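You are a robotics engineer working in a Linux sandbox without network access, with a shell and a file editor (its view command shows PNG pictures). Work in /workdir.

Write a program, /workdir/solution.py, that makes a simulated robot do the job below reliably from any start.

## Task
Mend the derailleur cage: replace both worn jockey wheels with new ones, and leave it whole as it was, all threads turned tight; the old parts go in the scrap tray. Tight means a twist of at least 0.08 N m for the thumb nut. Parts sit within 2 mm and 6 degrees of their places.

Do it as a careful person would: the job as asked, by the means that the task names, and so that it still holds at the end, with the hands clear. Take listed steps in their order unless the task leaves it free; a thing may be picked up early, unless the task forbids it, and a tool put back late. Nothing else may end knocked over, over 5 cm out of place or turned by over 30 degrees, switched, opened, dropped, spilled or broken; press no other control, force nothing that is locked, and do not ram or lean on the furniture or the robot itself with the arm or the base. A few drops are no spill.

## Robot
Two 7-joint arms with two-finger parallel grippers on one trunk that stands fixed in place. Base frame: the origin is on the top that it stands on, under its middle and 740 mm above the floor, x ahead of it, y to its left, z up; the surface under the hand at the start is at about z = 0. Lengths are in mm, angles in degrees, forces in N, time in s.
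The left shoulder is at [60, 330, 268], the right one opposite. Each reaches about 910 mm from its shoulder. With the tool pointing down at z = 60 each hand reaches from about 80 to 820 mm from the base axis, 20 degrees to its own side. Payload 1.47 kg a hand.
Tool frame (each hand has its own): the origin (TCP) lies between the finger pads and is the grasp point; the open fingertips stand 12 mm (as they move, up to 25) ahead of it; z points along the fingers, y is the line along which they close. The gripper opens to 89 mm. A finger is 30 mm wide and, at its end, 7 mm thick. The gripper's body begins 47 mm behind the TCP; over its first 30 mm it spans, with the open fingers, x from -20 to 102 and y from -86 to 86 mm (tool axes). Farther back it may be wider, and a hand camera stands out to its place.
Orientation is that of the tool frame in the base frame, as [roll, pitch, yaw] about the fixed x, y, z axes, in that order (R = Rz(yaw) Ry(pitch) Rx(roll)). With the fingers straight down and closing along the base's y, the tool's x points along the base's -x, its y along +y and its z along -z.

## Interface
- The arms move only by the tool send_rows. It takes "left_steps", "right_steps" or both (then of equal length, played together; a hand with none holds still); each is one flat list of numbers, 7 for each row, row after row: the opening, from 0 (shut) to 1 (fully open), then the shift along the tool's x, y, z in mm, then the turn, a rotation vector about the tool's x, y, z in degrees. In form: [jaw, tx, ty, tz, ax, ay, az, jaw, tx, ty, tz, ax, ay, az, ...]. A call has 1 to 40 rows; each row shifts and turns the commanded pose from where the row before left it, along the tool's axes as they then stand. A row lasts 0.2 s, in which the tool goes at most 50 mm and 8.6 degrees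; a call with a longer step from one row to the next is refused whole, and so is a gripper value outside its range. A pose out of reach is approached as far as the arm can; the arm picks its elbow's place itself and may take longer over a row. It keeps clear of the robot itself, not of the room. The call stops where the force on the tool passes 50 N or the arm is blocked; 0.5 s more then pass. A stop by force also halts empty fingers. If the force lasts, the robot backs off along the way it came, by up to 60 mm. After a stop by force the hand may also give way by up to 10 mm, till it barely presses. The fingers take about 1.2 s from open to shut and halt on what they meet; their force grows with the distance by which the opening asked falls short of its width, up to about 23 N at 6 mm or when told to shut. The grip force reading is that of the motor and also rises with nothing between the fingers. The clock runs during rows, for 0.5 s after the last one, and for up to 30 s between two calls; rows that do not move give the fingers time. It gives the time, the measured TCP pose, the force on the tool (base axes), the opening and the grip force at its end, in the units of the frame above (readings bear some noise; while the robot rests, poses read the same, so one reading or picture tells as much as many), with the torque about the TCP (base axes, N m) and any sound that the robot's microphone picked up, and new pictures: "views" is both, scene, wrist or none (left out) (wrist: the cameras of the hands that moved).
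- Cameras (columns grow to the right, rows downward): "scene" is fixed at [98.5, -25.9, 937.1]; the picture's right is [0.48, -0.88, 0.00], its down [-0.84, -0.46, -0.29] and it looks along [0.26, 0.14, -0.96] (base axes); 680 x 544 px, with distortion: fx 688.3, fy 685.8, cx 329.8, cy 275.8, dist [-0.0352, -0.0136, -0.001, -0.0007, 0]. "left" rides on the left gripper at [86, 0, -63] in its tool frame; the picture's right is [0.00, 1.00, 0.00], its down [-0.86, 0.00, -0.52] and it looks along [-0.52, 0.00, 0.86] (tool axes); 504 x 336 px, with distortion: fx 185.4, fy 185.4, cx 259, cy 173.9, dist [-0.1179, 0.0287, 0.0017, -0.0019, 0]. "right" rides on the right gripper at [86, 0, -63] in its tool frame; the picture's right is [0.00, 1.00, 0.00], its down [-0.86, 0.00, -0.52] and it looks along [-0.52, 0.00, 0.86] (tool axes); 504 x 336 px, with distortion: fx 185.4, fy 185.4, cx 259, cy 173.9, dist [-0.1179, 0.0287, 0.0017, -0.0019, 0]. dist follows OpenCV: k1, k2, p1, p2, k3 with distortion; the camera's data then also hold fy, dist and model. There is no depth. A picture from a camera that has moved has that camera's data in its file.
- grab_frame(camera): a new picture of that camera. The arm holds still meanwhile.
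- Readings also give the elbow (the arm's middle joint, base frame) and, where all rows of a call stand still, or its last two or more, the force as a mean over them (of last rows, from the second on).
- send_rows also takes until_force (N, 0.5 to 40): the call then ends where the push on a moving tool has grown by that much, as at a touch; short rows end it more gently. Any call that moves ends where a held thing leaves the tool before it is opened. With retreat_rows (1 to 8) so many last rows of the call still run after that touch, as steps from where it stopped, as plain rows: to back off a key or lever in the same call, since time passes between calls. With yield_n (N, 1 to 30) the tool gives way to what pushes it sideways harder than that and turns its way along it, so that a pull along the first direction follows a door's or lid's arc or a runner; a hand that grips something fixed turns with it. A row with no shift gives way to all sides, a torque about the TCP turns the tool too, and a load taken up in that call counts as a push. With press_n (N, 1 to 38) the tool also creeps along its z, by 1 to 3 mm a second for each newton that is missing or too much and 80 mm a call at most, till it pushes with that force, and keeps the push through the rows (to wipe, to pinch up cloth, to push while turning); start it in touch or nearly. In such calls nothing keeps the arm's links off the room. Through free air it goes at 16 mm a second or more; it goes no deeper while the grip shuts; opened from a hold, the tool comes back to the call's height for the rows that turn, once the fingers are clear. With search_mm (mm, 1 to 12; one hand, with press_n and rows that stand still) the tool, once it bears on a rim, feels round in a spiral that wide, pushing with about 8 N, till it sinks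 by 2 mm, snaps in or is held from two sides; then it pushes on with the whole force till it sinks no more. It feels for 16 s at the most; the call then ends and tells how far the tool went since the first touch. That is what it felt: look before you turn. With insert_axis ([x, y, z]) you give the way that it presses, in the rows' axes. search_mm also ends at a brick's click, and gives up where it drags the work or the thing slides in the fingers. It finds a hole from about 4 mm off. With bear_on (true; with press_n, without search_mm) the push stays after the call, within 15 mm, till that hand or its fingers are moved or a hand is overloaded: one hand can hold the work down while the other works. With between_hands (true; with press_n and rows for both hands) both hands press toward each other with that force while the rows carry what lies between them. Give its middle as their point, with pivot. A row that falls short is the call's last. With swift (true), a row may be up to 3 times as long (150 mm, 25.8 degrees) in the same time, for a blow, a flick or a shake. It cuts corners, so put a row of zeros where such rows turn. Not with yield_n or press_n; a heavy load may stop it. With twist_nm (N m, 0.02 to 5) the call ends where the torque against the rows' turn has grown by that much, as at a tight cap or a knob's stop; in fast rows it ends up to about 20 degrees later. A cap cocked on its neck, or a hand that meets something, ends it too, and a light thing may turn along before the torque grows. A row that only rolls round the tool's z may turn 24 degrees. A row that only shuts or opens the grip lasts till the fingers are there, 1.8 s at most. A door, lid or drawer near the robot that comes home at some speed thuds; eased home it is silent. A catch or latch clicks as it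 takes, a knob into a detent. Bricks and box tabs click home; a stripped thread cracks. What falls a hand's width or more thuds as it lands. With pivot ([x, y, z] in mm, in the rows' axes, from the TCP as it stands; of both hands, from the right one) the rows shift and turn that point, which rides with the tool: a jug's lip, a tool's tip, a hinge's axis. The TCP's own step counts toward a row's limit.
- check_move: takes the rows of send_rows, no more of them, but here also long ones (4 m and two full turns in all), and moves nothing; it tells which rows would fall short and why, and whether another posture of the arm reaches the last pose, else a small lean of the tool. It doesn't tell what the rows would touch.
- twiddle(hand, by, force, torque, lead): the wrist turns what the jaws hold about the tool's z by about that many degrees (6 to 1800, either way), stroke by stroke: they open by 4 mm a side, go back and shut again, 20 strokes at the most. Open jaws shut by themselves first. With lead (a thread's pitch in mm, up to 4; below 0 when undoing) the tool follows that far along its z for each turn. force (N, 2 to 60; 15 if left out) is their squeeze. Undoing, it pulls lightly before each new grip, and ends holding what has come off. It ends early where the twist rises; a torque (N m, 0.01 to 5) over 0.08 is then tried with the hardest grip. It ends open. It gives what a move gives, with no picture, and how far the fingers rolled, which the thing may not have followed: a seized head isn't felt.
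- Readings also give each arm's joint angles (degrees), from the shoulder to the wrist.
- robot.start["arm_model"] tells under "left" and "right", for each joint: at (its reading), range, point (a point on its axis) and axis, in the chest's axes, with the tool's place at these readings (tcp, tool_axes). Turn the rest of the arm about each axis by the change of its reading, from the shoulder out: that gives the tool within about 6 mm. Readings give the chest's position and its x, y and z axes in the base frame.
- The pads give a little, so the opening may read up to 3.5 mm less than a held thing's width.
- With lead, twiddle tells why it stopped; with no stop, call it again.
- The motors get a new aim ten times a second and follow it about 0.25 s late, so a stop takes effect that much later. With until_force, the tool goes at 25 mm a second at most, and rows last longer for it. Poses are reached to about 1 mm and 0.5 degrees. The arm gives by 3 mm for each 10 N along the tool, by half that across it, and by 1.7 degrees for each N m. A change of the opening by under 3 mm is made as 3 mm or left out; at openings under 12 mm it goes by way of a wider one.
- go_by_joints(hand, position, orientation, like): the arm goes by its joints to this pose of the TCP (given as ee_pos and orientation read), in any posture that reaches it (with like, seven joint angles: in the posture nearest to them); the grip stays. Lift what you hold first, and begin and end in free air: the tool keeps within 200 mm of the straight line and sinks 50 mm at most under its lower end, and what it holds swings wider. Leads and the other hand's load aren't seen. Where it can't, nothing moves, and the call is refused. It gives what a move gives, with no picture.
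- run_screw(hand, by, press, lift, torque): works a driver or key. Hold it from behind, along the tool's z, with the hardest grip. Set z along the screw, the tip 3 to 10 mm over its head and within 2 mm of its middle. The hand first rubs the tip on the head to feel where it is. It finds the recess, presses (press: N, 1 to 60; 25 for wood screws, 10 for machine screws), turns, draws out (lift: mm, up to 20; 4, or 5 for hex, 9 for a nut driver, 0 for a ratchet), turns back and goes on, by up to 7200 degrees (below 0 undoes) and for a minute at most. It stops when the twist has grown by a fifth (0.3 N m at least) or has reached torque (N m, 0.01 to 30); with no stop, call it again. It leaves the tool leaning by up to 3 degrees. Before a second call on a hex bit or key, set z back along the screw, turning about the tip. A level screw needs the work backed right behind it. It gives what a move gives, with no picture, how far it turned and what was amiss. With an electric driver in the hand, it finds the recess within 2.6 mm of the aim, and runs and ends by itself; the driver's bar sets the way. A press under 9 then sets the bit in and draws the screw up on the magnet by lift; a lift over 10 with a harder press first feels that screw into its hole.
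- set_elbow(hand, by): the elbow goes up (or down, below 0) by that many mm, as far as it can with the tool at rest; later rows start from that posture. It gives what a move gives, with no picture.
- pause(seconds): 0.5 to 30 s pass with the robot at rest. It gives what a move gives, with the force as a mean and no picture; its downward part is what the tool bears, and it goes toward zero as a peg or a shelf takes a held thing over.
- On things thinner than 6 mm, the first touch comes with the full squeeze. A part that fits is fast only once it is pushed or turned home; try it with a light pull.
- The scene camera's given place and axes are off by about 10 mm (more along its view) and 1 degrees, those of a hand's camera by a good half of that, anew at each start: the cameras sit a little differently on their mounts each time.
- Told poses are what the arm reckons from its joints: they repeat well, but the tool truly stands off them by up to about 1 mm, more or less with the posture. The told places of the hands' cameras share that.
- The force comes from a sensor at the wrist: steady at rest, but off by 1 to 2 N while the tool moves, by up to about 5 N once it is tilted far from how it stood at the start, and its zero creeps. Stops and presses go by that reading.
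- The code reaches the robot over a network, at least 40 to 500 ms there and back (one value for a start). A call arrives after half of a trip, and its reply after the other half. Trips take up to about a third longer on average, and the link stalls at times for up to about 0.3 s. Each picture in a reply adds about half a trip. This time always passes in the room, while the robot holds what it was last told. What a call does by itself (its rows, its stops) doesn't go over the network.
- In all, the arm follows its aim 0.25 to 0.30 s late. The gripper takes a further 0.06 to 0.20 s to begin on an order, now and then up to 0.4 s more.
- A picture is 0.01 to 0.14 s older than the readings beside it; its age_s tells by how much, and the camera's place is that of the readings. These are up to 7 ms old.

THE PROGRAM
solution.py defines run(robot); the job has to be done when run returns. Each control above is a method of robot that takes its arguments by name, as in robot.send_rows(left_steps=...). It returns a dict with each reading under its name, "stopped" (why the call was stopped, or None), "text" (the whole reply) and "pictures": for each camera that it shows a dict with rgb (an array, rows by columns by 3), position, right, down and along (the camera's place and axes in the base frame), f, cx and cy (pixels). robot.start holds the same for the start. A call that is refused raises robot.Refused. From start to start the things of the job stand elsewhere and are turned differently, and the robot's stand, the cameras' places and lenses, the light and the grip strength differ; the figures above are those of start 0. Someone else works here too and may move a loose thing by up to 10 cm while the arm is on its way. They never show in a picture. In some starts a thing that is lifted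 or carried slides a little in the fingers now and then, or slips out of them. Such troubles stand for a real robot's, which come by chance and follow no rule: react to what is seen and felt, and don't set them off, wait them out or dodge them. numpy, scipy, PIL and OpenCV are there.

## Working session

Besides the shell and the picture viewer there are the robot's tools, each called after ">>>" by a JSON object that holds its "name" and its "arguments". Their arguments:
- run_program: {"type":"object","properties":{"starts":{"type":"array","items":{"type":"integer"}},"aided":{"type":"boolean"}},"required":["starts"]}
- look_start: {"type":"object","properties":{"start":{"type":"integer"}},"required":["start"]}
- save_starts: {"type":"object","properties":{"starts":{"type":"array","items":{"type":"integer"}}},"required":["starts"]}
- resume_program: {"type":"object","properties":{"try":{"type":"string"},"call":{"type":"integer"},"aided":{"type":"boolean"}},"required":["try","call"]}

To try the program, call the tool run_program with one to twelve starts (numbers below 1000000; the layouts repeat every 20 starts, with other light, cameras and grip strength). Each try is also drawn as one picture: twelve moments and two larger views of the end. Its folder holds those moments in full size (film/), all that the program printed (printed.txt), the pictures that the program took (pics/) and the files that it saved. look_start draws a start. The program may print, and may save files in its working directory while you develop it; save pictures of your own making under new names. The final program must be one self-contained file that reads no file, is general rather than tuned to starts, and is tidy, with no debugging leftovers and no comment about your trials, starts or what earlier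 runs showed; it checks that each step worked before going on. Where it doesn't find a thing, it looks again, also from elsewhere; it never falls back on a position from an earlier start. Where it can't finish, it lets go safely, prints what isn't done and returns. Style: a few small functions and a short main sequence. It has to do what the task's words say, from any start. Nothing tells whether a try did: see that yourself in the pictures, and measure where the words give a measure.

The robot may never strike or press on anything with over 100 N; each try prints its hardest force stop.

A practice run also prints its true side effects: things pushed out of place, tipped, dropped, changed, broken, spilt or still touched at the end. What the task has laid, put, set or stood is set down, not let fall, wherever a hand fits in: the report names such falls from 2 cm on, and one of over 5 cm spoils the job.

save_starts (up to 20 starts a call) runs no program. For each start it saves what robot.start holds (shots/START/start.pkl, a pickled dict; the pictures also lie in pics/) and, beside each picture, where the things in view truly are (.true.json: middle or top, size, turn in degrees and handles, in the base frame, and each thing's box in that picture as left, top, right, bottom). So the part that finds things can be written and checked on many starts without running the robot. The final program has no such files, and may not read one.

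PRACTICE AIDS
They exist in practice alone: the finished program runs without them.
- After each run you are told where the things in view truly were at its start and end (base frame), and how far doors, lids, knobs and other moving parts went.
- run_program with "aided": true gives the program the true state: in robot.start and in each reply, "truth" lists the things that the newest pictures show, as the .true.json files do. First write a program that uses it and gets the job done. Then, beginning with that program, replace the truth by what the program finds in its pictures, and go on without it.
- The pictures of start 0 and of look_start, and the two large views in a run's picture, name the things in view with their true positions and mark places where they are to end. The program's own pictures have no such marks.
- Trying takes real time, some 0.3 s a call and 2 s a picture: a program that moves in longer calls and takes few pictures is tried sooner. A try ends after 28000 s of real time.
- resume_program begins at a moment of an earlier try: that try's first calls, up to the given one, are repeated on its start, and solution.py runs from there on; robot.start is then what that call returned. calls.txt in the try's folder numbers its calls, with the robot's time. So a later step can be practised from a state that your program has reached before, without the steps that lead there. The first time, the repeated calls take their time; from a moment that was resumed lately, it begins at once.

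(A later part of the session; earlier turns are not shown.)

View /tmp/m.png

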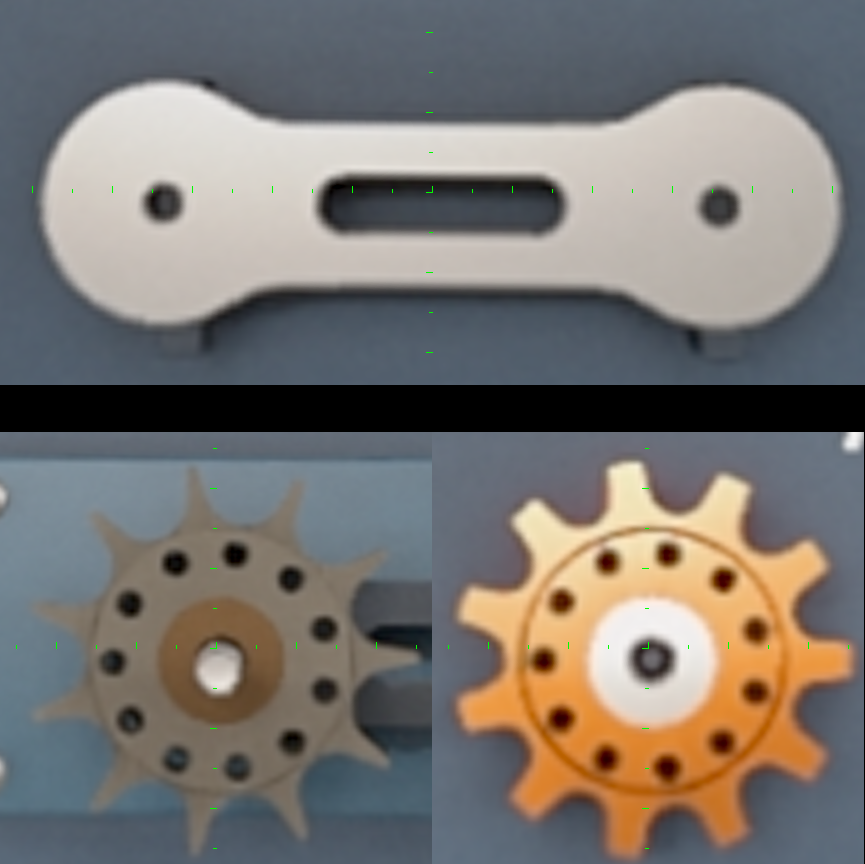

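```bash
cd /workdir; ls; ls dev runs; cat dev/lib1.py; cat dev/aided1.py
```

```text
dev
pics
runs
shots
solution.py
start0
dev:
aided1.py
cal0.py
cal1.py
lib0.py
lib1.py
mont.py
mv.sh
vis0.py

runs:
002_start0
003_start0
004_start0
005_start0
006_start0
007_start0
008_start0
009_start0
010_start1
010_start2
010_start3
010_start8
011_start1
import numpy as np, pickle, time, os
from scipy.spatial.transform import Rotation as Rot
np.set_printoptions(precision=2, suppress=True, linewidth=160)

def down(yaw=0., lean=0.):
    return (Rot.from_euler('z', yaw, degrees=True) * Rot.from_euler('y', 180 + lean, degrees=True)).as_matrix()
def tip(w):
    return float(np.interp(w, [0, 8, 18, 24, 30, 48, 56, 70, 89], [25.3, 25.6, 25.7, 25.6, 25.4, 23.5, 22.3, 19.2, 12.7]))

class Arm:
    def __init__(s, robot, side):
        s.robot, s.side = robot, side
        s.take(robot.start); s.jaw = min(1., s.width / 89.)
        if s.grip > 5: s.jaw = 0
        s.sync(); s.log = []
    def sync(s): s.cpos, s.cR = s.pos.copy(), s.R.copy()
    def take(s, r):
        s.r = r
        s.pos = np.array(r[s.side + '_ee_pos'], float)
        s.R = Rot.from_euler('xyz', r[s.side + '_orientation'], degrees=True).as_matrix()
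        s.force = np.array(r.get(s.side + '_mean force', r[s.side + '_force'])); s.moment = np.array(r[s.side + '_moment'])
        s.width = r[s.side + '_width']; s.grip = r[s.side + '_finger_force']
        return r
    def rows(s, pos, R, jaw, step=40., turn=8.):
        rv = Rot.from_matrix(s.cR.T @ R).as_rotvec()
        n = int(max(1, np.ceil(np.linalg.norm(pos - s.cpos) / step), np.ceil(np.degrees(np.linalg.norm(rv)) / turn)))
        out = []
        for i in range(n):
            Ri = s.cR @ Rot.from_rotvec(rv * i / n).as_matrix()
            out += [jaw, *(Ri.T @ (pos - s.cpos) / n), *np.degrees(rv / n)]
        return [float(v) for v in out]
    def show(s, tag, r):
        extra = [l for l in r['text'].split('\n') if not l.startswith(('left_', 'right_', 'chest', 'clock', 'right joints', 'left joints'))]
        print(tag, '->', s.pos, 'ang', np.degrees(Rot.from_matrix(s.R.T @ s.cR).as_rotvec()), 'F', s.force, 'M', s.moment, 'w', s.width, s.grip, 't', r['clock'], [e[:70] if e.startswith("stopped in row") else e[:200] for e in extra])
    def go(s, pos=None, R=None, w=None, step=40., still=0, **kw):
        pos = s.cpos if pos is None else np.array(pos, float)
        R = s.cR if R is None else R
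        if w is not None: s.jaw = w / 89.
        p0 = s.cpos.copy()
        rows = s.rows(pos, R, s.jaw, step) + [s.jaw, 0, 0, 0, 0, 0, 0] * still
        r = s.take(s.robot.send_rows(**{s.side + '_steps': rows}, **kw))
        s.cpos, s.cR = pos.copy(), R
        if 'press_n' in kw: s.cpos = s.pos.copy()
        elif r['stopped']:
            d = pos - p0
            if np.linalg.norm(d) > 1e-6:
                d /= np.linalg.norm(d); s.cpos = p0 + d * (d @ (s.pos - p0))
        elif np.linalg.norm(pos - p0) > 2 and np.linalg.norm(s.force) < 1.5:
            s.cpos = s.cpos + 0.2 * (s.pos - s.cpos)
            s.cR = s.cR @ Rot.from_rotvec(0.2 * Rot.from_matrix(s.cR.T @ s.R).as_rotvec()).as_matrix()
        s.show('go %s' % pos, r)
        return r
    def up(s, z, **kw): return s.go([s.cpos[0], s.cpos[1], z], **kw)
    def touch(s, z, f=3, step=1.5): return s.up(z, step=step, until_force=f)
    def jaws(s, w, still=2): return s.go(w=w, still=still)
    def twiddle(s, **kw):
        r = s.take(s.robot.twiddle(hand=s.side, **kw)); s.sync(); s.jaw = 0 if s.grip > 5 else s.width / 89; s.show('twiddle', r); return r
    def snap(s, tag, cam=None, show=()):
        r = s.robot.grab_frame(camera=cam or s.side)
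        s.log.append(dict(tag=tag, pic=r['pictures'][cam or s.side], pos=s.pos.copy(), R=s.R.copy(), width=s.width, truth=r.get('truth')))
        for t in r.get('truth') or []:
            if any(k in t['name'] for k in show): print("   TRUE", t["name"], t.get("centre"), t["size"], t["yaw"], t.get("tilt"), t.get("foot_top_z"))

        return r
    def save(s, name='log.pkl'):
        pickle.dump(s.log, open(name, 'wb'))
import numpy as np, pickle, time, os
from scipy.spatial.transform import Rotation as Rot
np.set_printoptions(precision=2, suppress=True, linewidth=160)

def down(yaw=0., lean=0.):
    return (Rot.from_euler('z', yaw, degrees=True) * Rot.from_euler('y', 180 + lean, degrees=True)).as_matrix()
def tip(w):
    return float(np.interp(w, [0, 8, 18, 24, 30, 48, 56, 70, 89], [25.3, 25.6, 25.7, 25.6, 25.4, 23.5, 22.3, 19.2, 12.7]))

class Arm:
    def __init__(s, robot, side):
        s.robot, s.side = robot, side
        s.take(robot.start); s.jaw = min(1., s.width / 89.)
        if s.grip > 5: s.jaw = 0
        s.sync(); s.log = []
    def sync(s): s.cpos, s.cR = s.pos.copy(), s.R.copy()
    def take(s, r):
        s.r = r
        s.pos = np.array(r[s.side + '_ee_pos'], float)
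        s.R = Rot.from_euler('xyz', r[s.side + '_orientation'], degrees=True).as_matrix()
        s.force = np.array(r.get(s.side + '_mean force', r[s.side + '_force'])); s.moment = np.array(r[s.side + '_moment'])
        s.width = r[s.side + '_width']; s.grip = r[s.side + '_finger_force']
        return r
    def rows(s, pos, R, jaw, step=40., turn=8.):
        rv = Rot.from_matrix(s.cR.T @ R).as_rotvec()
        n = int(max(1, np.ceil(np.linalg.norm(pos - s.cpos) / step), np.ceil(np.degrees(np.linalg.norm(rv)) / turn)))
        out = []
        for i in range(n):
            Ri = s.cR @ Rot.from_rotvec(rv * i / n).as_matrix()
            out += [jaw, *(Ri.T @ (pos - s.cpos) / n), *np.degrees(rv / n)]
        return [float(v) for v in out]
    def show(s, tag, r):
        extra = [l for l in r['text'].split('\n') if not l.startswith(('left_', 'right_', 'chest', 'clock', 'right joints', 'left joints'))]
        print(tag, '->', s.pos, 'ang', np.degrees(Rot.from_matrix(s.R.T @ s.cR).as_rotvec()), 'F', s.force, 'M', s.moment, 'w', s.width, s.grip, 't', r['clock'], [e[:70] if e.startswith("stopped in row") else e[:200] for e in extra])
    def go(s, pos=None, R=None, w=None, step=40., still=0, **kw):
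        pos = s.cpos if pos is None else np.array(pos, float)
        R = s.cR if R is None else R
        if w is not None: s.jaw = w / 89.
        p0 = s.cpos.copy()
        rows = s.rows(pos, R, s.jaw, step) + [s.jaw, 0, 0, 0, 0, 0, 0] * still
        r = s.take(s.robot.send_rows(**{s.side + '_steps': rows}, **kw))
        s.cpos, s.cR = pos.copy(), R
        if 'press_n' in kw: s.cpos = s.pos.copy()
        elif r['stopped']:
            d = pos - p0
            if np.linalg.norm(d) > 1e-6:
                d /= np.linalg.norm(d); s.cpos = p0 + d * (d @ (s.pos - p0))
        elif np.linalg.norm(pos - p0) > 2 and np.linalg.norm(s.force) < 1.5:
            s.cpos = s.cpos + 0.2 * (s.pos - s.cpos)
            s.cR = s.cR @ Rot.from_rotvec(0.2 * Rot.from_matrix(s.cR.T @ s.R).as_rotvec()).as_matrix()
        s.show('go %s' % pos, r)
        return r
    def up(s, z, **kw): return s.go([s.cpos[0], s.cpos[1], z], **kw)
    def touch(s, z, f=3, step=1.5): return s.up(z, step=step, until_force=f)
    def jaws(s, w, still=2): return s.go(w=w, still=still)
    def twiddle(s, **kw):
        r = s.take(s.robot.twiddle(hand=s.side, **kw)); s.sync(); s.jaw = 0 if s.grip > 5 else s.width / 89; s.show('twiddle', r); return r
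    def snap(s, tag, cam=None, show=()):
        r = s.robot.grab_frame(camera=cam or s.side)
        s.log.append(dict(tag=tag, pic=r['pictures'][cam or s.side], pos=s.pos.copy(), R=s.R.copy(), width=s.width, truth=r.get('truth')))
        for t in r.get('truth') or []:
            if any(k in t['name'] for k in show): print("   TRUE", t["name"], t.get("centre"), t["size"], t["yaw"], t.get("tilt"), t.get("foot_top_z"))

        return r
    def save(s, name='log.pkl'):
        pickle.dump(s.log, open(name, 'wb'))

# name: (truth name, width, thickness, depth of tips under its bottom)
K = dict(nut=('thumb nut', 18, 10, -1), shield=('bearing shield', 22, 4, 0), plate=('cage plate', 20, 3, 2),
         worn=('worn jockey wheel', 48.8, 6, 3), new=('new jockey wheel', 48.8, 6, 5))
def fwd(yaw): return np.array([np.cos(np.radians(yaw)), np.sin(np.radians(yaw)), 0])
class Job:
    def __init__(s, robot):
        s.a = a = Arm(robot, 'right'); s.b = Arm(robot, 'left'); s.robot = robot
        s.out = open('moves.txt', 'w')
        show = a.show
        import contextlib
        def quiet(*k):
            with contextlib.redirect_stdout(s.out): show(*k)
        a.show = quiet; s.b.show = quiet
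    def truth(s, r, kind, near):
        c = [t for t in r['truth'] if t['name'] == K[kind][0]]
        return min(c, key=lambda t: np.linalg.norm(np.array(t['centre']) - near)) if c else None
    def look(s, kind, p, yaw=0):
        a = s.a
        if a.pos[2] < 95: a.up(100)
        a.go(np.r_[p[:2], 100] + 71 * fwd(yaw), down(yaw), w=89 if kind in ('worn', 'new', 'plate') else 60)
        t = s.truth(a.snap('look ' + kind), kind, p)
        if t is None or np.linalg.norm(np.array(t['centre']) - p) > 3: print('  MOVED', kind, p, t and (t['centre'], t['tilt'], t['yaw']), a.r['clock'])
        return t
    def held(s, kind): return abs(s.a.width - K[kind][1]) < 2
    def pick(s, kind, p, yaw):
        a = s.a; _, w, h, deep = K[kind]
        for i in range(4):
            t = s.look(kind, p, 0)
            if t is None or t['tilt'] > 8: raise RuntimeError(('lost', kind, t))
            p = np.array(t['centre'])
            if kind == 'plate': yaw = (t['yaw'] + 180) % 180 - 180
            a.go(np.r_[p[:2], 100], down(yaw), w=w + 9)
            z = p[2] - h / 2 - deep + tip(w)
            a.up(z + h + deep + 4); a.touch(z - (1 if deep == 0 else 0)); a.jaws(0)
            if s.held(kind):
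                s.drop = a.pos[2] - (p[2] - h / 2); a.snap('grip ' + kind); return p
            print('  MISSED', kind, p, a.width, a.r['clock']); a.jaws(w + 9)
        raise RuntimeError('no grip')
    def carry(s, kind, pts, yaw):
        a = s.a
        for q in pts:
            a.go([q[0], q[1], q[2] + s.drop], down(yaw), step=20)
            if not s.held(kind):
                print('  SLIPPED', kind, q, a.pos, a.r['clock']); return False
        r = a.snap('held ' + kind); t = s.truth(r, kind, a.pos - [0, 0, 22])
        d = a.R.T @ (np.array(t['centre']) - a.pos) - [0, 0, s.drop - K[kind][2] / 2]
        if np.linalg.norm(d) > 1.6 or t['tilt'] > 1: print('  SLID', kind, d, t['tilt'], t['yaw'], a.r['clock'])
        return True
    def off(s, kind, p, q, yaw, yaw2=None):
        a = s.a
        for i in range(5):
            p = s.pick(kind, p, yaw)
            if kind == 'nut' and p[2] > 50:
                for j in range(5):
                    a.twiddle(by=-1800, force=30, lead=-0.8)
                    if a.width < 20: break
                a.up(a.pos[2] + 2); s.drop = 27; a.go(R=down(yaw))
            h = 66 if p[2] > 30 else 30
            ok = s.carry(kind, [np.r_[p[:2], h]], yaw) and s.carry(kind, [np.r_[q[:2], h], np.r_[q[:2], q[2] + 8]], yaw if yaw2 is None else yaw2)
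            if ok:
                a.touch(q[2] + s.drop - 8)
                if not s.held(kind): print('  SLIPPED at touch', kind)
                a.jaws(K[kind][1] + 7); a.up(100); return np.r_[a.pos[:2], q[2] + K[kind][2] / 2]
            p = np.r_[a.pos[:2], 8]
    def on(s, kind, p, q, yaw):
        a = s.a
        for i in range(5):
            p = s.pick(kind, p, yaw)
            if s.carry(kind, [np.r_[p[:2], 66]], yaw) and s.carry(kind, [np.r_[q[:2], 66]], yaw):
                z = q[2] + s.drop
                a.touch(z - 1)
                if a.pos[2] > z + 1 and s.held(kind):
                    z0 = a.pos[2] - z; a.go(still=2, press_n=5, search_mm=3); print('  search', kind, round(z0, 1), round(a.pos[2] - z, 1))
                if s.held(kind):
                    if kind == 'nut':
                        for j in range(5):
                            r = a.twiddle(by=1800, force=20, lead=0.8, torque=0.12)
                            if 'stopped' in r['text']: break
                    a.jaws(K[kind][1] + 9); a.up(100); return
                print('  SLIPPED at stud', kind)
            p = np.r_[a.pos[:2], 8]
    def run(s):
        a = s.a; T = s.robot.start['truth']
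        s.b.up(max(s.b.pos[2], 340)); s.b.go([280, 500, 380])
        a.go([330, 80, 270], down(0, 25)); r = a.snap('survey')
        c = np.array([t['centre'] for t in r['truth'] if t['name'] == 'cage plate'][0]) * [1, 1, 0]
        for yaw, z in [(0, 200), (-90, 200), (-180, 200), (-180, 110), (-90, 110), (0, 110)]:
            a.go(c + [-46, 0, z] + 35 * fwd(yaw) * (1 if z < 150 else .3), down(yaw)); a.snap('cal')
        st = [c + [0, -35, 0], c + [0, 35, 0]]
        nuts = [s.off('nut', st[k] + [0, 0, 59], c + [[5, -115, 4], [55, -125, 4]][k], 0) for k in (0, 1)]
        plate = s.off('plate', c + [0, 0, 52], c + [108, -90, 12], -90)
        sh = [s.off('shield', st[k] + [0, 0, 49], c + [[55, -85, 4], [55, -45, 4]][k], 0) for k in (0, 1)]
        for k in (0, 1):
            a.go(c + [-35 + 71, -228, 130], down(0)); r = a.snap('tray')
            tr = [t for t in r['truth'] if t['name'] == 'scrap tray' and 'top' in t][0]
            if np.linalg.norm(np.array(tr['top']) - c - [-35, -228, 3]) > 3: print('  MOVED tray', tr)
            s.off('worn', st[k] + [0, 0, 44], np.array(tr['top']) + (60 * k - 30) * fwd(tr['yaw'] + 90), -90, tr['yaw'] + 90)
        for k in (0, 1): s.on('new', c + [-92, [-40, 45][k], 15], st[k] + [0, 0, 41], -90)
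        for k in (0, 1): s.on('shield', sh[k], st[k] + [0, 0, 47], 0)
        s.on('plate', plate, c + [0, 0, 51], -90)
        for k in (0, 1): s.on('nut', nuts[k], st[k] + [0, 0, 59], 0)
        a.go(c + [30, -80, 200], down(0, 25)); a.snap('end')

def run(robot):
    j = Job(robot)
    try: j.run()
    except RuntimeError as e: print('FAILED', e); j.a.up(150); j.a.snap('fail')
    finally: j.a.save()
```

```bash
cd /workdir; cat dev/vis0.py; cat dev/cal1.py; cat dev/mont.py; cat dev/mv.sh
```

```text
import numpy as np, cv2, pickle
from scipy.spatial.transform import Rotation as Rot
from scipy.optimize import least_squares
np.set_printoptions(precision=2, suppress=True, linewidth=160)
class View:
    def __init__(s, pic, mount=np.zeros(6)):
        s.pic = pic; s.rgb = pic['rgb'].astype(np.float32); s.set(mount)
    def set(s, mount):
        p = s.pic; R = np.array([p['right'], p['down'], p['along']], float).T
        s.pos = np.array(p['position']) + R @ mount[:3]; s.R = R @ Rot.from_rotvec(np.radians(mount[3:])).as_matrix(); return s
    def project(s, pts):
        p = s.pic; q = (np.asarray(pts, float) - s.pos) @ s.R
        z = np.maximum(q[..., 2], 1e-3); x, y = q[..., 0] / z, q[..., 1] / z
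        k1, k2, p1, p2, k3 = p['dist']; r2 = x * x + y * y
        g = 1 + r2 * (k1 + r2 * (k2 + r2 * k3))
        return np.stack([p['cx'] + p['f'] * (x * g + 2 * p1 * x * y + p2 * (r2 + 2 * x * x)), p['cy'] + p['fy'] * (y * g + p1 * (r2 + 2 * y * y) + 2 * p2 * x * y)], -1)
    def patch(s, c, half, res):
        t = np.arange(-round(half / res), round(half / res) + 1) * res
        X, Y = np.meshgrid(t, t, indexing='ij')
        uv = s.project(np.stack([c[0] + X, c[1] + Y, np.full_like(X, c[2])], -1)).astype(np.float32)
        return cv2.remap(s.rgb, uv[..., 0], uv[..., 1], cv2.INTER_CUBIC)
def ring_fit(v, c, radii, reach=8, res=.4):
    half = max(radii) + reach + 2
    P = np.log(np.clip(v.patch(c, half, res), 0, 255) + 20)
    P = cv2.GaussianBlur(P, (0, 0), 1)
    gx, gy = np.gradient(P, axis=(0, 1))
    xx, yy, xy = (gx * gx).sum(-1), (gy * gy).sum(-1), (gx * gy).sum(-1)
    m = np.sqrt(xx + yy + .02 ** 2)
    A, B = (xx - yy) / m, 2 * xy / m
    n = int((max(radii) + 2) / res); t = np.arange(-n, n + 1) * res; X, Y = np.meshgrid(t, t, indexing='ij'); r = np.hypot(X, Y); a = np.arctan2(Y, X)
    w = sum(np.exp(-(r - q) ** 2 / .5) / q ** .5 for q in radii)
    S = cv2.matchTemplate(A.astype('f4'), (w * np.cos(2 * a)).astype('f4'), cv2.TM_CCORR) + cv2.matchTemplate(B.astype('f4'), (w * np.sin(2 * a)).astype('f4'), cv2.TM_CCORR)
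    i, j = np.unravel_index(np.argmax(S[1:-1, 1:-1]), S[1:-1, 1:-1].shape); i += 1; j += 1
    di = .5 * (S[i - 1, j] - S[i + 1, j]) / (S[i - 1, j] - 2 * S[i, j] + S[i + 1, j]); dj = .5 * (S[i, j - 1] - S[i, j + 1]) / (S[i, j - 1] - 2 * S[i, j] + S[i, j + 1])
    return np.array(c) + [(i + di - (S.shape[0] - 1) / 2) * res, (j + dj - (S.shape[1] - 1) / 2) * res, 0], S[i, j] / w.sum()
import sys; sys.path.insert(0,'dev')
from vis0 import *
from mont import mont
L=pickle.load(open('runs/010_start2/log.pkl','rb'))
V=[View(l['pic']) for l in L[1:7]]
c=np.array([330,160,0])
P=np.array([[0,-35,64],[0,35,64],[-92,-40,18],[-92,45,18.]])+c; rad=[[9,2.4],[9,2.4],[12.5-1.6,12.5+1.6,2.7],[12.5-1.6,12.5+1.6,2.7]]
m=np.zeros(6)
def blob(v,p,r):
    im=v.patch(p,r+16,.5); a=np.clip((im[...,0]-im[...,2])/(im[...,0]+im[...,2]+20),-.1,.4) if r<10 else (im[...,0]>150)*1.
    t=np.arange(-2*r-6,2*r+7)*.5; k=(np.hypot(*np.meshgrid(t,t))<r)*1.
    S=cv2.matchTemplate(a.astype('f4'),k.astype('f4'),cv2.TM_CCOEFF); i,j=np.unravel_index(S.argmax(),S.shape)
    return p+[(i-(S.shape[0]-1)/2)*.5,(j-(S.shape[0]-1)/2)*.5,0]
for it in range(3):
    obs=[]
    for k,v in enumerate(V):
        v.set(m)
        for j in range(4):
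            uv=v.project(P[j])
            if not(20<uv[0]<484 and 20<uv[1]<235): continue
            q=blob(v,P[j]-[0,0,5 if j<2 else 0],9 if j<2 else 21)+[0,0,5 if j<2 else 0] if it==0 else ring_fit(v,P[j],rad[j] if j<2 else [2.7],2)[0]
            obs.append((k,j,v.project(q)))
    def f(x):
        Q=P.copy(); Q[:,:2]=x[6:].reshape(4,2)
        return np.concatenate([V[k].set(x[:6]).project(Q[j])-uv for k,j,uv in obs])
    r=least_squares(f,np.r_[m,P[:,:2].ravel()],loss='soft_l1',f_scale=.5); m=r.x[:6]; P[:,:2]=r.x[6:].reshape(4,2)
    print(m,P[:,:2].ravel(),np.sqrt(np.mean(r.fun**2)))
tags=[l['tag'] for l in L]; print([(i,t) for i,t in enumerate(tags) if t.startswith('look')])
def show(i,p,half,res=.125):
    im=View(L[i]['pic'],m).patch(p,half,res); im=(255*(np.clip(im,0,255)/255)**.7).astype('u1')[...,::-1].copy()
    n=im.shape[0]//2
    for t in range(-50,51,5):
        q=int(n+t/res); cv2.line(im,(q,n-(6 if t%10==0 else 3)),(q,n),(0,255,0)); cv2.line(im,(n-(6 if t%10==0 else 3),q),(n,q),(0,255,0))
    return im
ix=lambda t:[i for i,x in enumerate(tags) if x==t]
a=show(ix('look plate')[1],c+[108,-90,15],54)[240:-240]
b=np.hstack([show(ix('look worn')[0],c+[0,-35,47],27)[:432,:432],show(ix('look new')[0],c+[-92,-40,18],27)[:432,:432]])
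mont([a,b],1)
import sys, pickle, cv2, numpy as np
def mont(ims, cols, out='/tmp/m.png'):
    h=max(i.shape[0] for i in ims); w=max(i.shape[1] for i in ims)
    ims=[np.pad(i,((0,h-i.shape[0]),(0,w-i.shape[1]),(0,0))) for i in ims]
    while len(ims)%cols: ims.append(np.zeros_like(ims[0]))
    cv2.imwrite(out,np.vstack([np.hstack(ims[i:i+cols]) for i in range(0,len(ims),cols)]))
if __name__=='__main__':
    L=pickle.load(open(sys.argv[1],'rb')); idx=[int(i) for i in sys.argv[2].split(',')]; sc=float(sys.argv[3]); cols=int(sys.argv[4])
    crop=[int(i) for i in sys.argv[5].split(',')] if len(sys.argv)>5 else None
    ims=[]
    for i in idx:
        im=L[i]['pic']['rgb'][:,:,::-1]
        if crop: im=im[crop[1]:crop[3],crop[0]:crop[2]]
        im=cv2.resize(im,None,fx=sc,fy=sc,interpolation=cv2.INTER_CUBIC)
        cv2.putText(im,f"{i} {L[i]['tag']}",(5,18),0,0.6,(0,255,255),2); ims.append(im)
    mont(ims,cols)
sed 's/ang \[[^]]*\]//; s/M \[[^]]*\]//; s/stopped in row [0-9]* (right hand)//; s/  */ /g; s/the force on the tool changed by as mu/touch/' | cut -c1-190
```

```bash
cd /workdir; python -c "
import pickle
L=pickle.load(open('runs/010_start2/log.pkl','rb'))
print([(i,l['tag']) for i,l in enumerate(L)])
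print(L[0]['pic'].keys())
for t in L[0]['truth']: print(t)
" | cut -c1-260; python dev/mont.py runs/010_start2/log.pkl 0,1,2,4,6,7 1.3 2
```

```text
[(0, 'survey'), (1, 'cal'), (2, 'cal'), (3, 'cal'), (4, 'cal'), (5, 'cal'), (6, 'cal'), (7, 'look nut'), (8, 'grip nut'), (9, 'held nut'), (10, 'held nut'), (11, 'look nut'), (12, 'grip nut'), (13, 'held nut'), (14, 'held nut'), (15, 'look plate'), (16, 'grip 
dict_keys(['position', 'right', 'down', 'along', 'f', 'cx', 'cy', 'fy', 'dist', 'model', 'age_s', 'rgb'])
{'name': 'new jockey wheel', 'centre': [238.0, 205.0, 15.0], 'size': [48.0, 49.0, 6.0], 'yaw': -90.0, 'tilt': 0, 'foot_top_z': [12.0, 18.0]}
{'name': 'new jockey wheel', 'centre': [238.0, 120.0, 15.0], 'size': [48.0, 49.0, 6.0], 'yaw': -90.0, 'tilt': 0, 'foot_top_z': [12.0, 18.0]}
{'name': 'cage plate', 'centre': [330.0, 160.0, 52.0], 'size': [100.0, 30.0, 3.0], 'yaw': -90.0, 'tilt': 0, 'foot_top_z': [51.0, 54.0]}
{'name': 'thumb nut', 'centre': [330.0, 195.0, 59.0], 'size': [18.0, 18.0, 10.0], 'yaw': -90.0, 'tilt': 0, 'foot_top_z': [54.0, 64.0]}
{'name': 'thumb nut', 'centre': [330.0, 125.0, 59.0], 'size': [18.0, 18.0, 10.0], 'yaw': -90.0, 'tilt': 0, 'foot_top_z': [54.0, 64.0]}
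{'name': 'worn jockey wheel', 'centre': [330.0, 195.0, 44.0], 'size': [48.0, 49.0, 6.0], 'yaw': -90.0, 'tilt': 0, 'foot_top_z': [41.0, 47.0]}
{'name': 'worn jockey wheel', 'centre': [330.0, 125.0, 44.0], 'size': [48.0, 49.0, 6.0], 'yaw': -90.0, 'tilt': 0, 'foot_top_z': [41.0, 47.0]}
{'name': 'scrap tray', 'top': [295.0, -68.0, 3.0], 'size': [80.0, 130.0], 'yaw': -90.0}
{'name': 'scrap tray', 'centre': [295.0, -68.0, 11.0], 'size': [90.0, 140.0, 22.0], 'yaw': -90.0, 'tilt': 0, 'foot_top_z': [0.0, 22.0]}
{'name': 'leaflet', 'centre': [625.0, 140.0, 133.0], 'size': [420.0, 193.0, 265.0], 'yaw': -92.0, 'tilt': 0, 'foot_top_z': [0.0, 265.0]}
{'name': 'side lens', 'centre': [310.0, -185.0, 15.0], 'size': [6.0, 39.0, 22.0], 'yaw': -90.0, 'tilt': 0, 'foot_top_z': [4.0, 26.0]}
{'name': 'sixteen-tooth cog', 'centre': [168.0, 560.0, 21.0], 'size': [69.0, 69.0, 2.0], 'yaw': -90.0, 'tilt': 0, 'foot_top_z': [20.0, 22.0]}
{'name': 'seventeen-tooth cog', 'centre': [235.0, 662.0, 21.0], 'size': [73.0, 73.0, 2.0], 'yaw': -90.0, 'tilt': 0, 'foot_top_z': [20.0, 22.0]}
{'name': 'lamp lens', 'centre': [405.0, -225.0, 15.0], 'size': [109.0, 24.0, 22.0], 'yaw': -90.0, 'tilt': 0, 'foot_top_z': [4.0, 26.0]}
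{'name': 'leaflet', 'centre': [399.0, 750.0, 133.0], 'size': [420.0, 193.0, 265.0], 'yaw': -90.0, 'tilt': 0, 'foot_top_z': [0.0, 265.0]}
{'name': 'side lens', 'centre': [310.0, -235.0, 15.0], 'size': [6.0, 39.0, 22.0], 'yaw': -90.0, 'tilt': 0, 'foot_top_z': [4.0, 26.0]}
```

View /tmp/m.png

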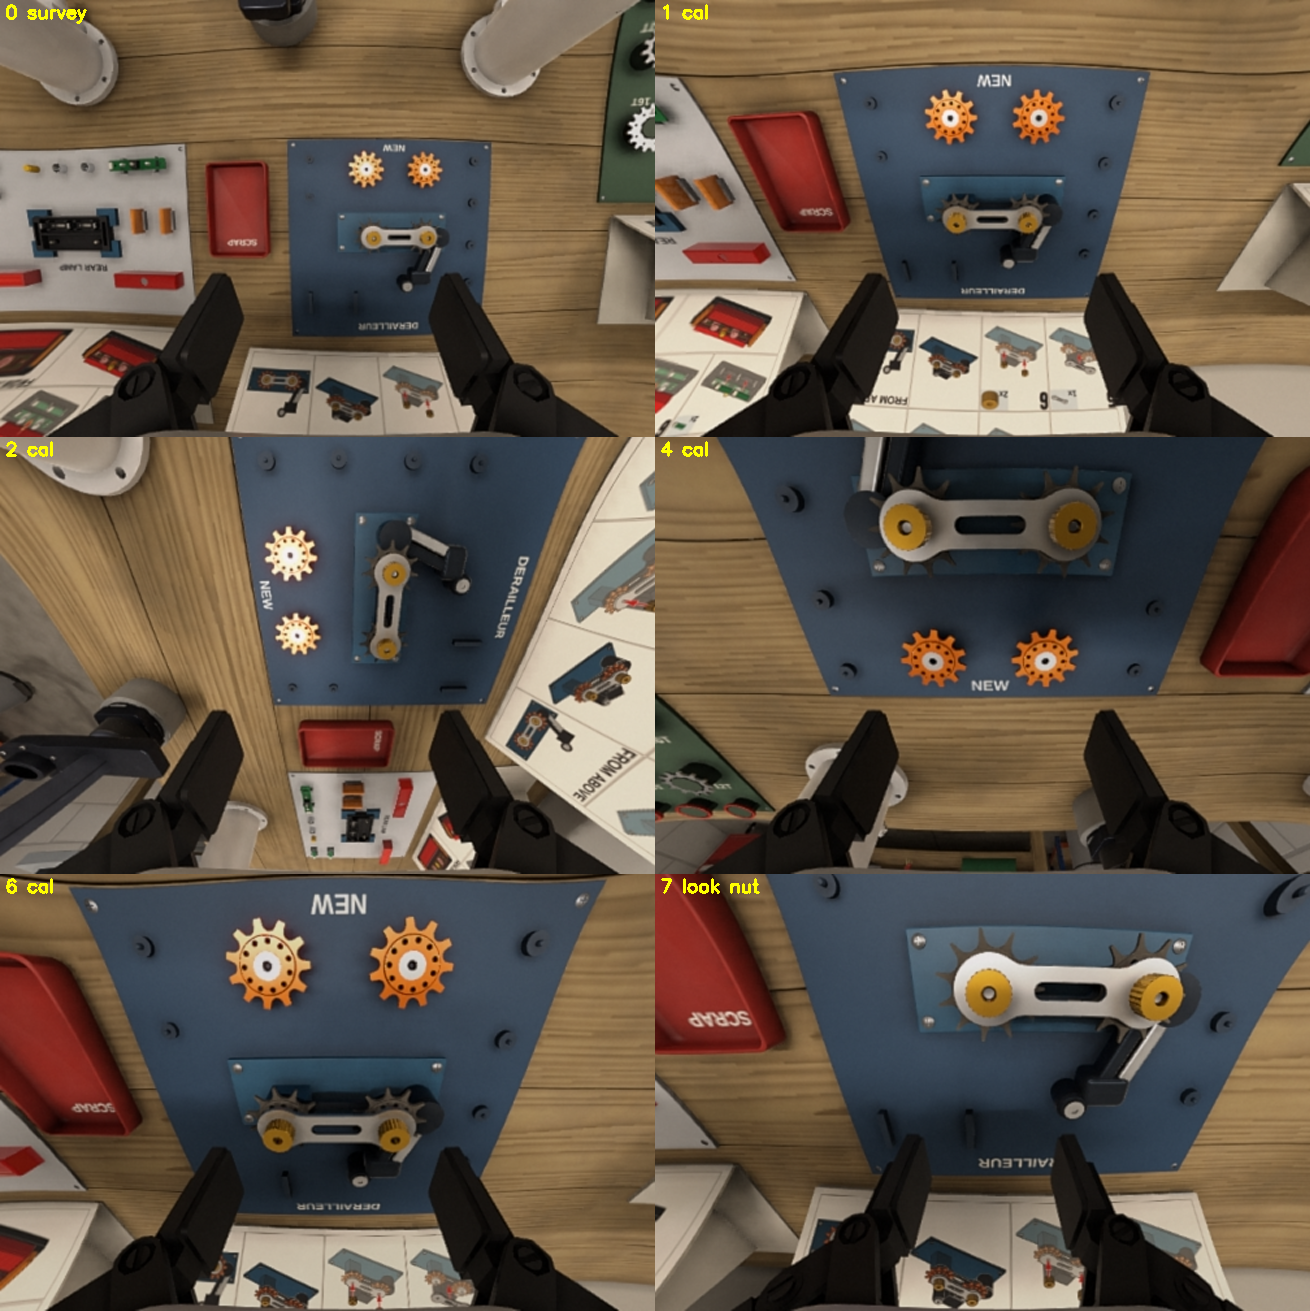

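```bash
cd /workdir; python -c "
import pickle
L=pickle.load(open('runs/010_start2/log.pkl','rb'))
print(' '.join('%d:%s'%(i,l['tag'].replace(' ','_')) for i,l in enumerate(L)))
"; python dev/mont.py runs/010_start2/log.pkl 9,17,19,21,28,30,45,53,57 1 3
```

```text
0:survey 1:cal 2:cal 3:cal 4:cal 5:cal 6:cal 7:look_nut 8:grip_nut 9:held_nut 10:held_nut 11:look_nut 12:grip_nut 13:held_nut 14:held_nut 15:look_plate 16:grip_plate 17:held_plate 18:held_plate 19:look_shield 20:grip_shield 21:held_shield 22:held_shield 23:look_shield 24:grip_shield 25:held_shield 26:held_shield 27:tray 28:look_worn 29:grip_worn 30:held_worn 31:held_worn 32:tray 33:look_worn 34:grip_worn 35:held_worn 36:held_worn 37:look_new 38:grip_new 39:held_new 40:held_new 41:look_new 42:grip_new 43:held_new 44:held_new 45:look_shield 46:grip_shield 47:held_shield 48:held_shield 49:look_shield 50:grip_shield 51:held_shield 52:held_shield 53:look_plate 54:grip_plate 55:held_plate 56:held_plate 57:look_nut 58:grip_nut 59:held_nut 60:held_nut 61:look_nut 62:grip_nut 63:held_nut 64:held_nut 65:end
```

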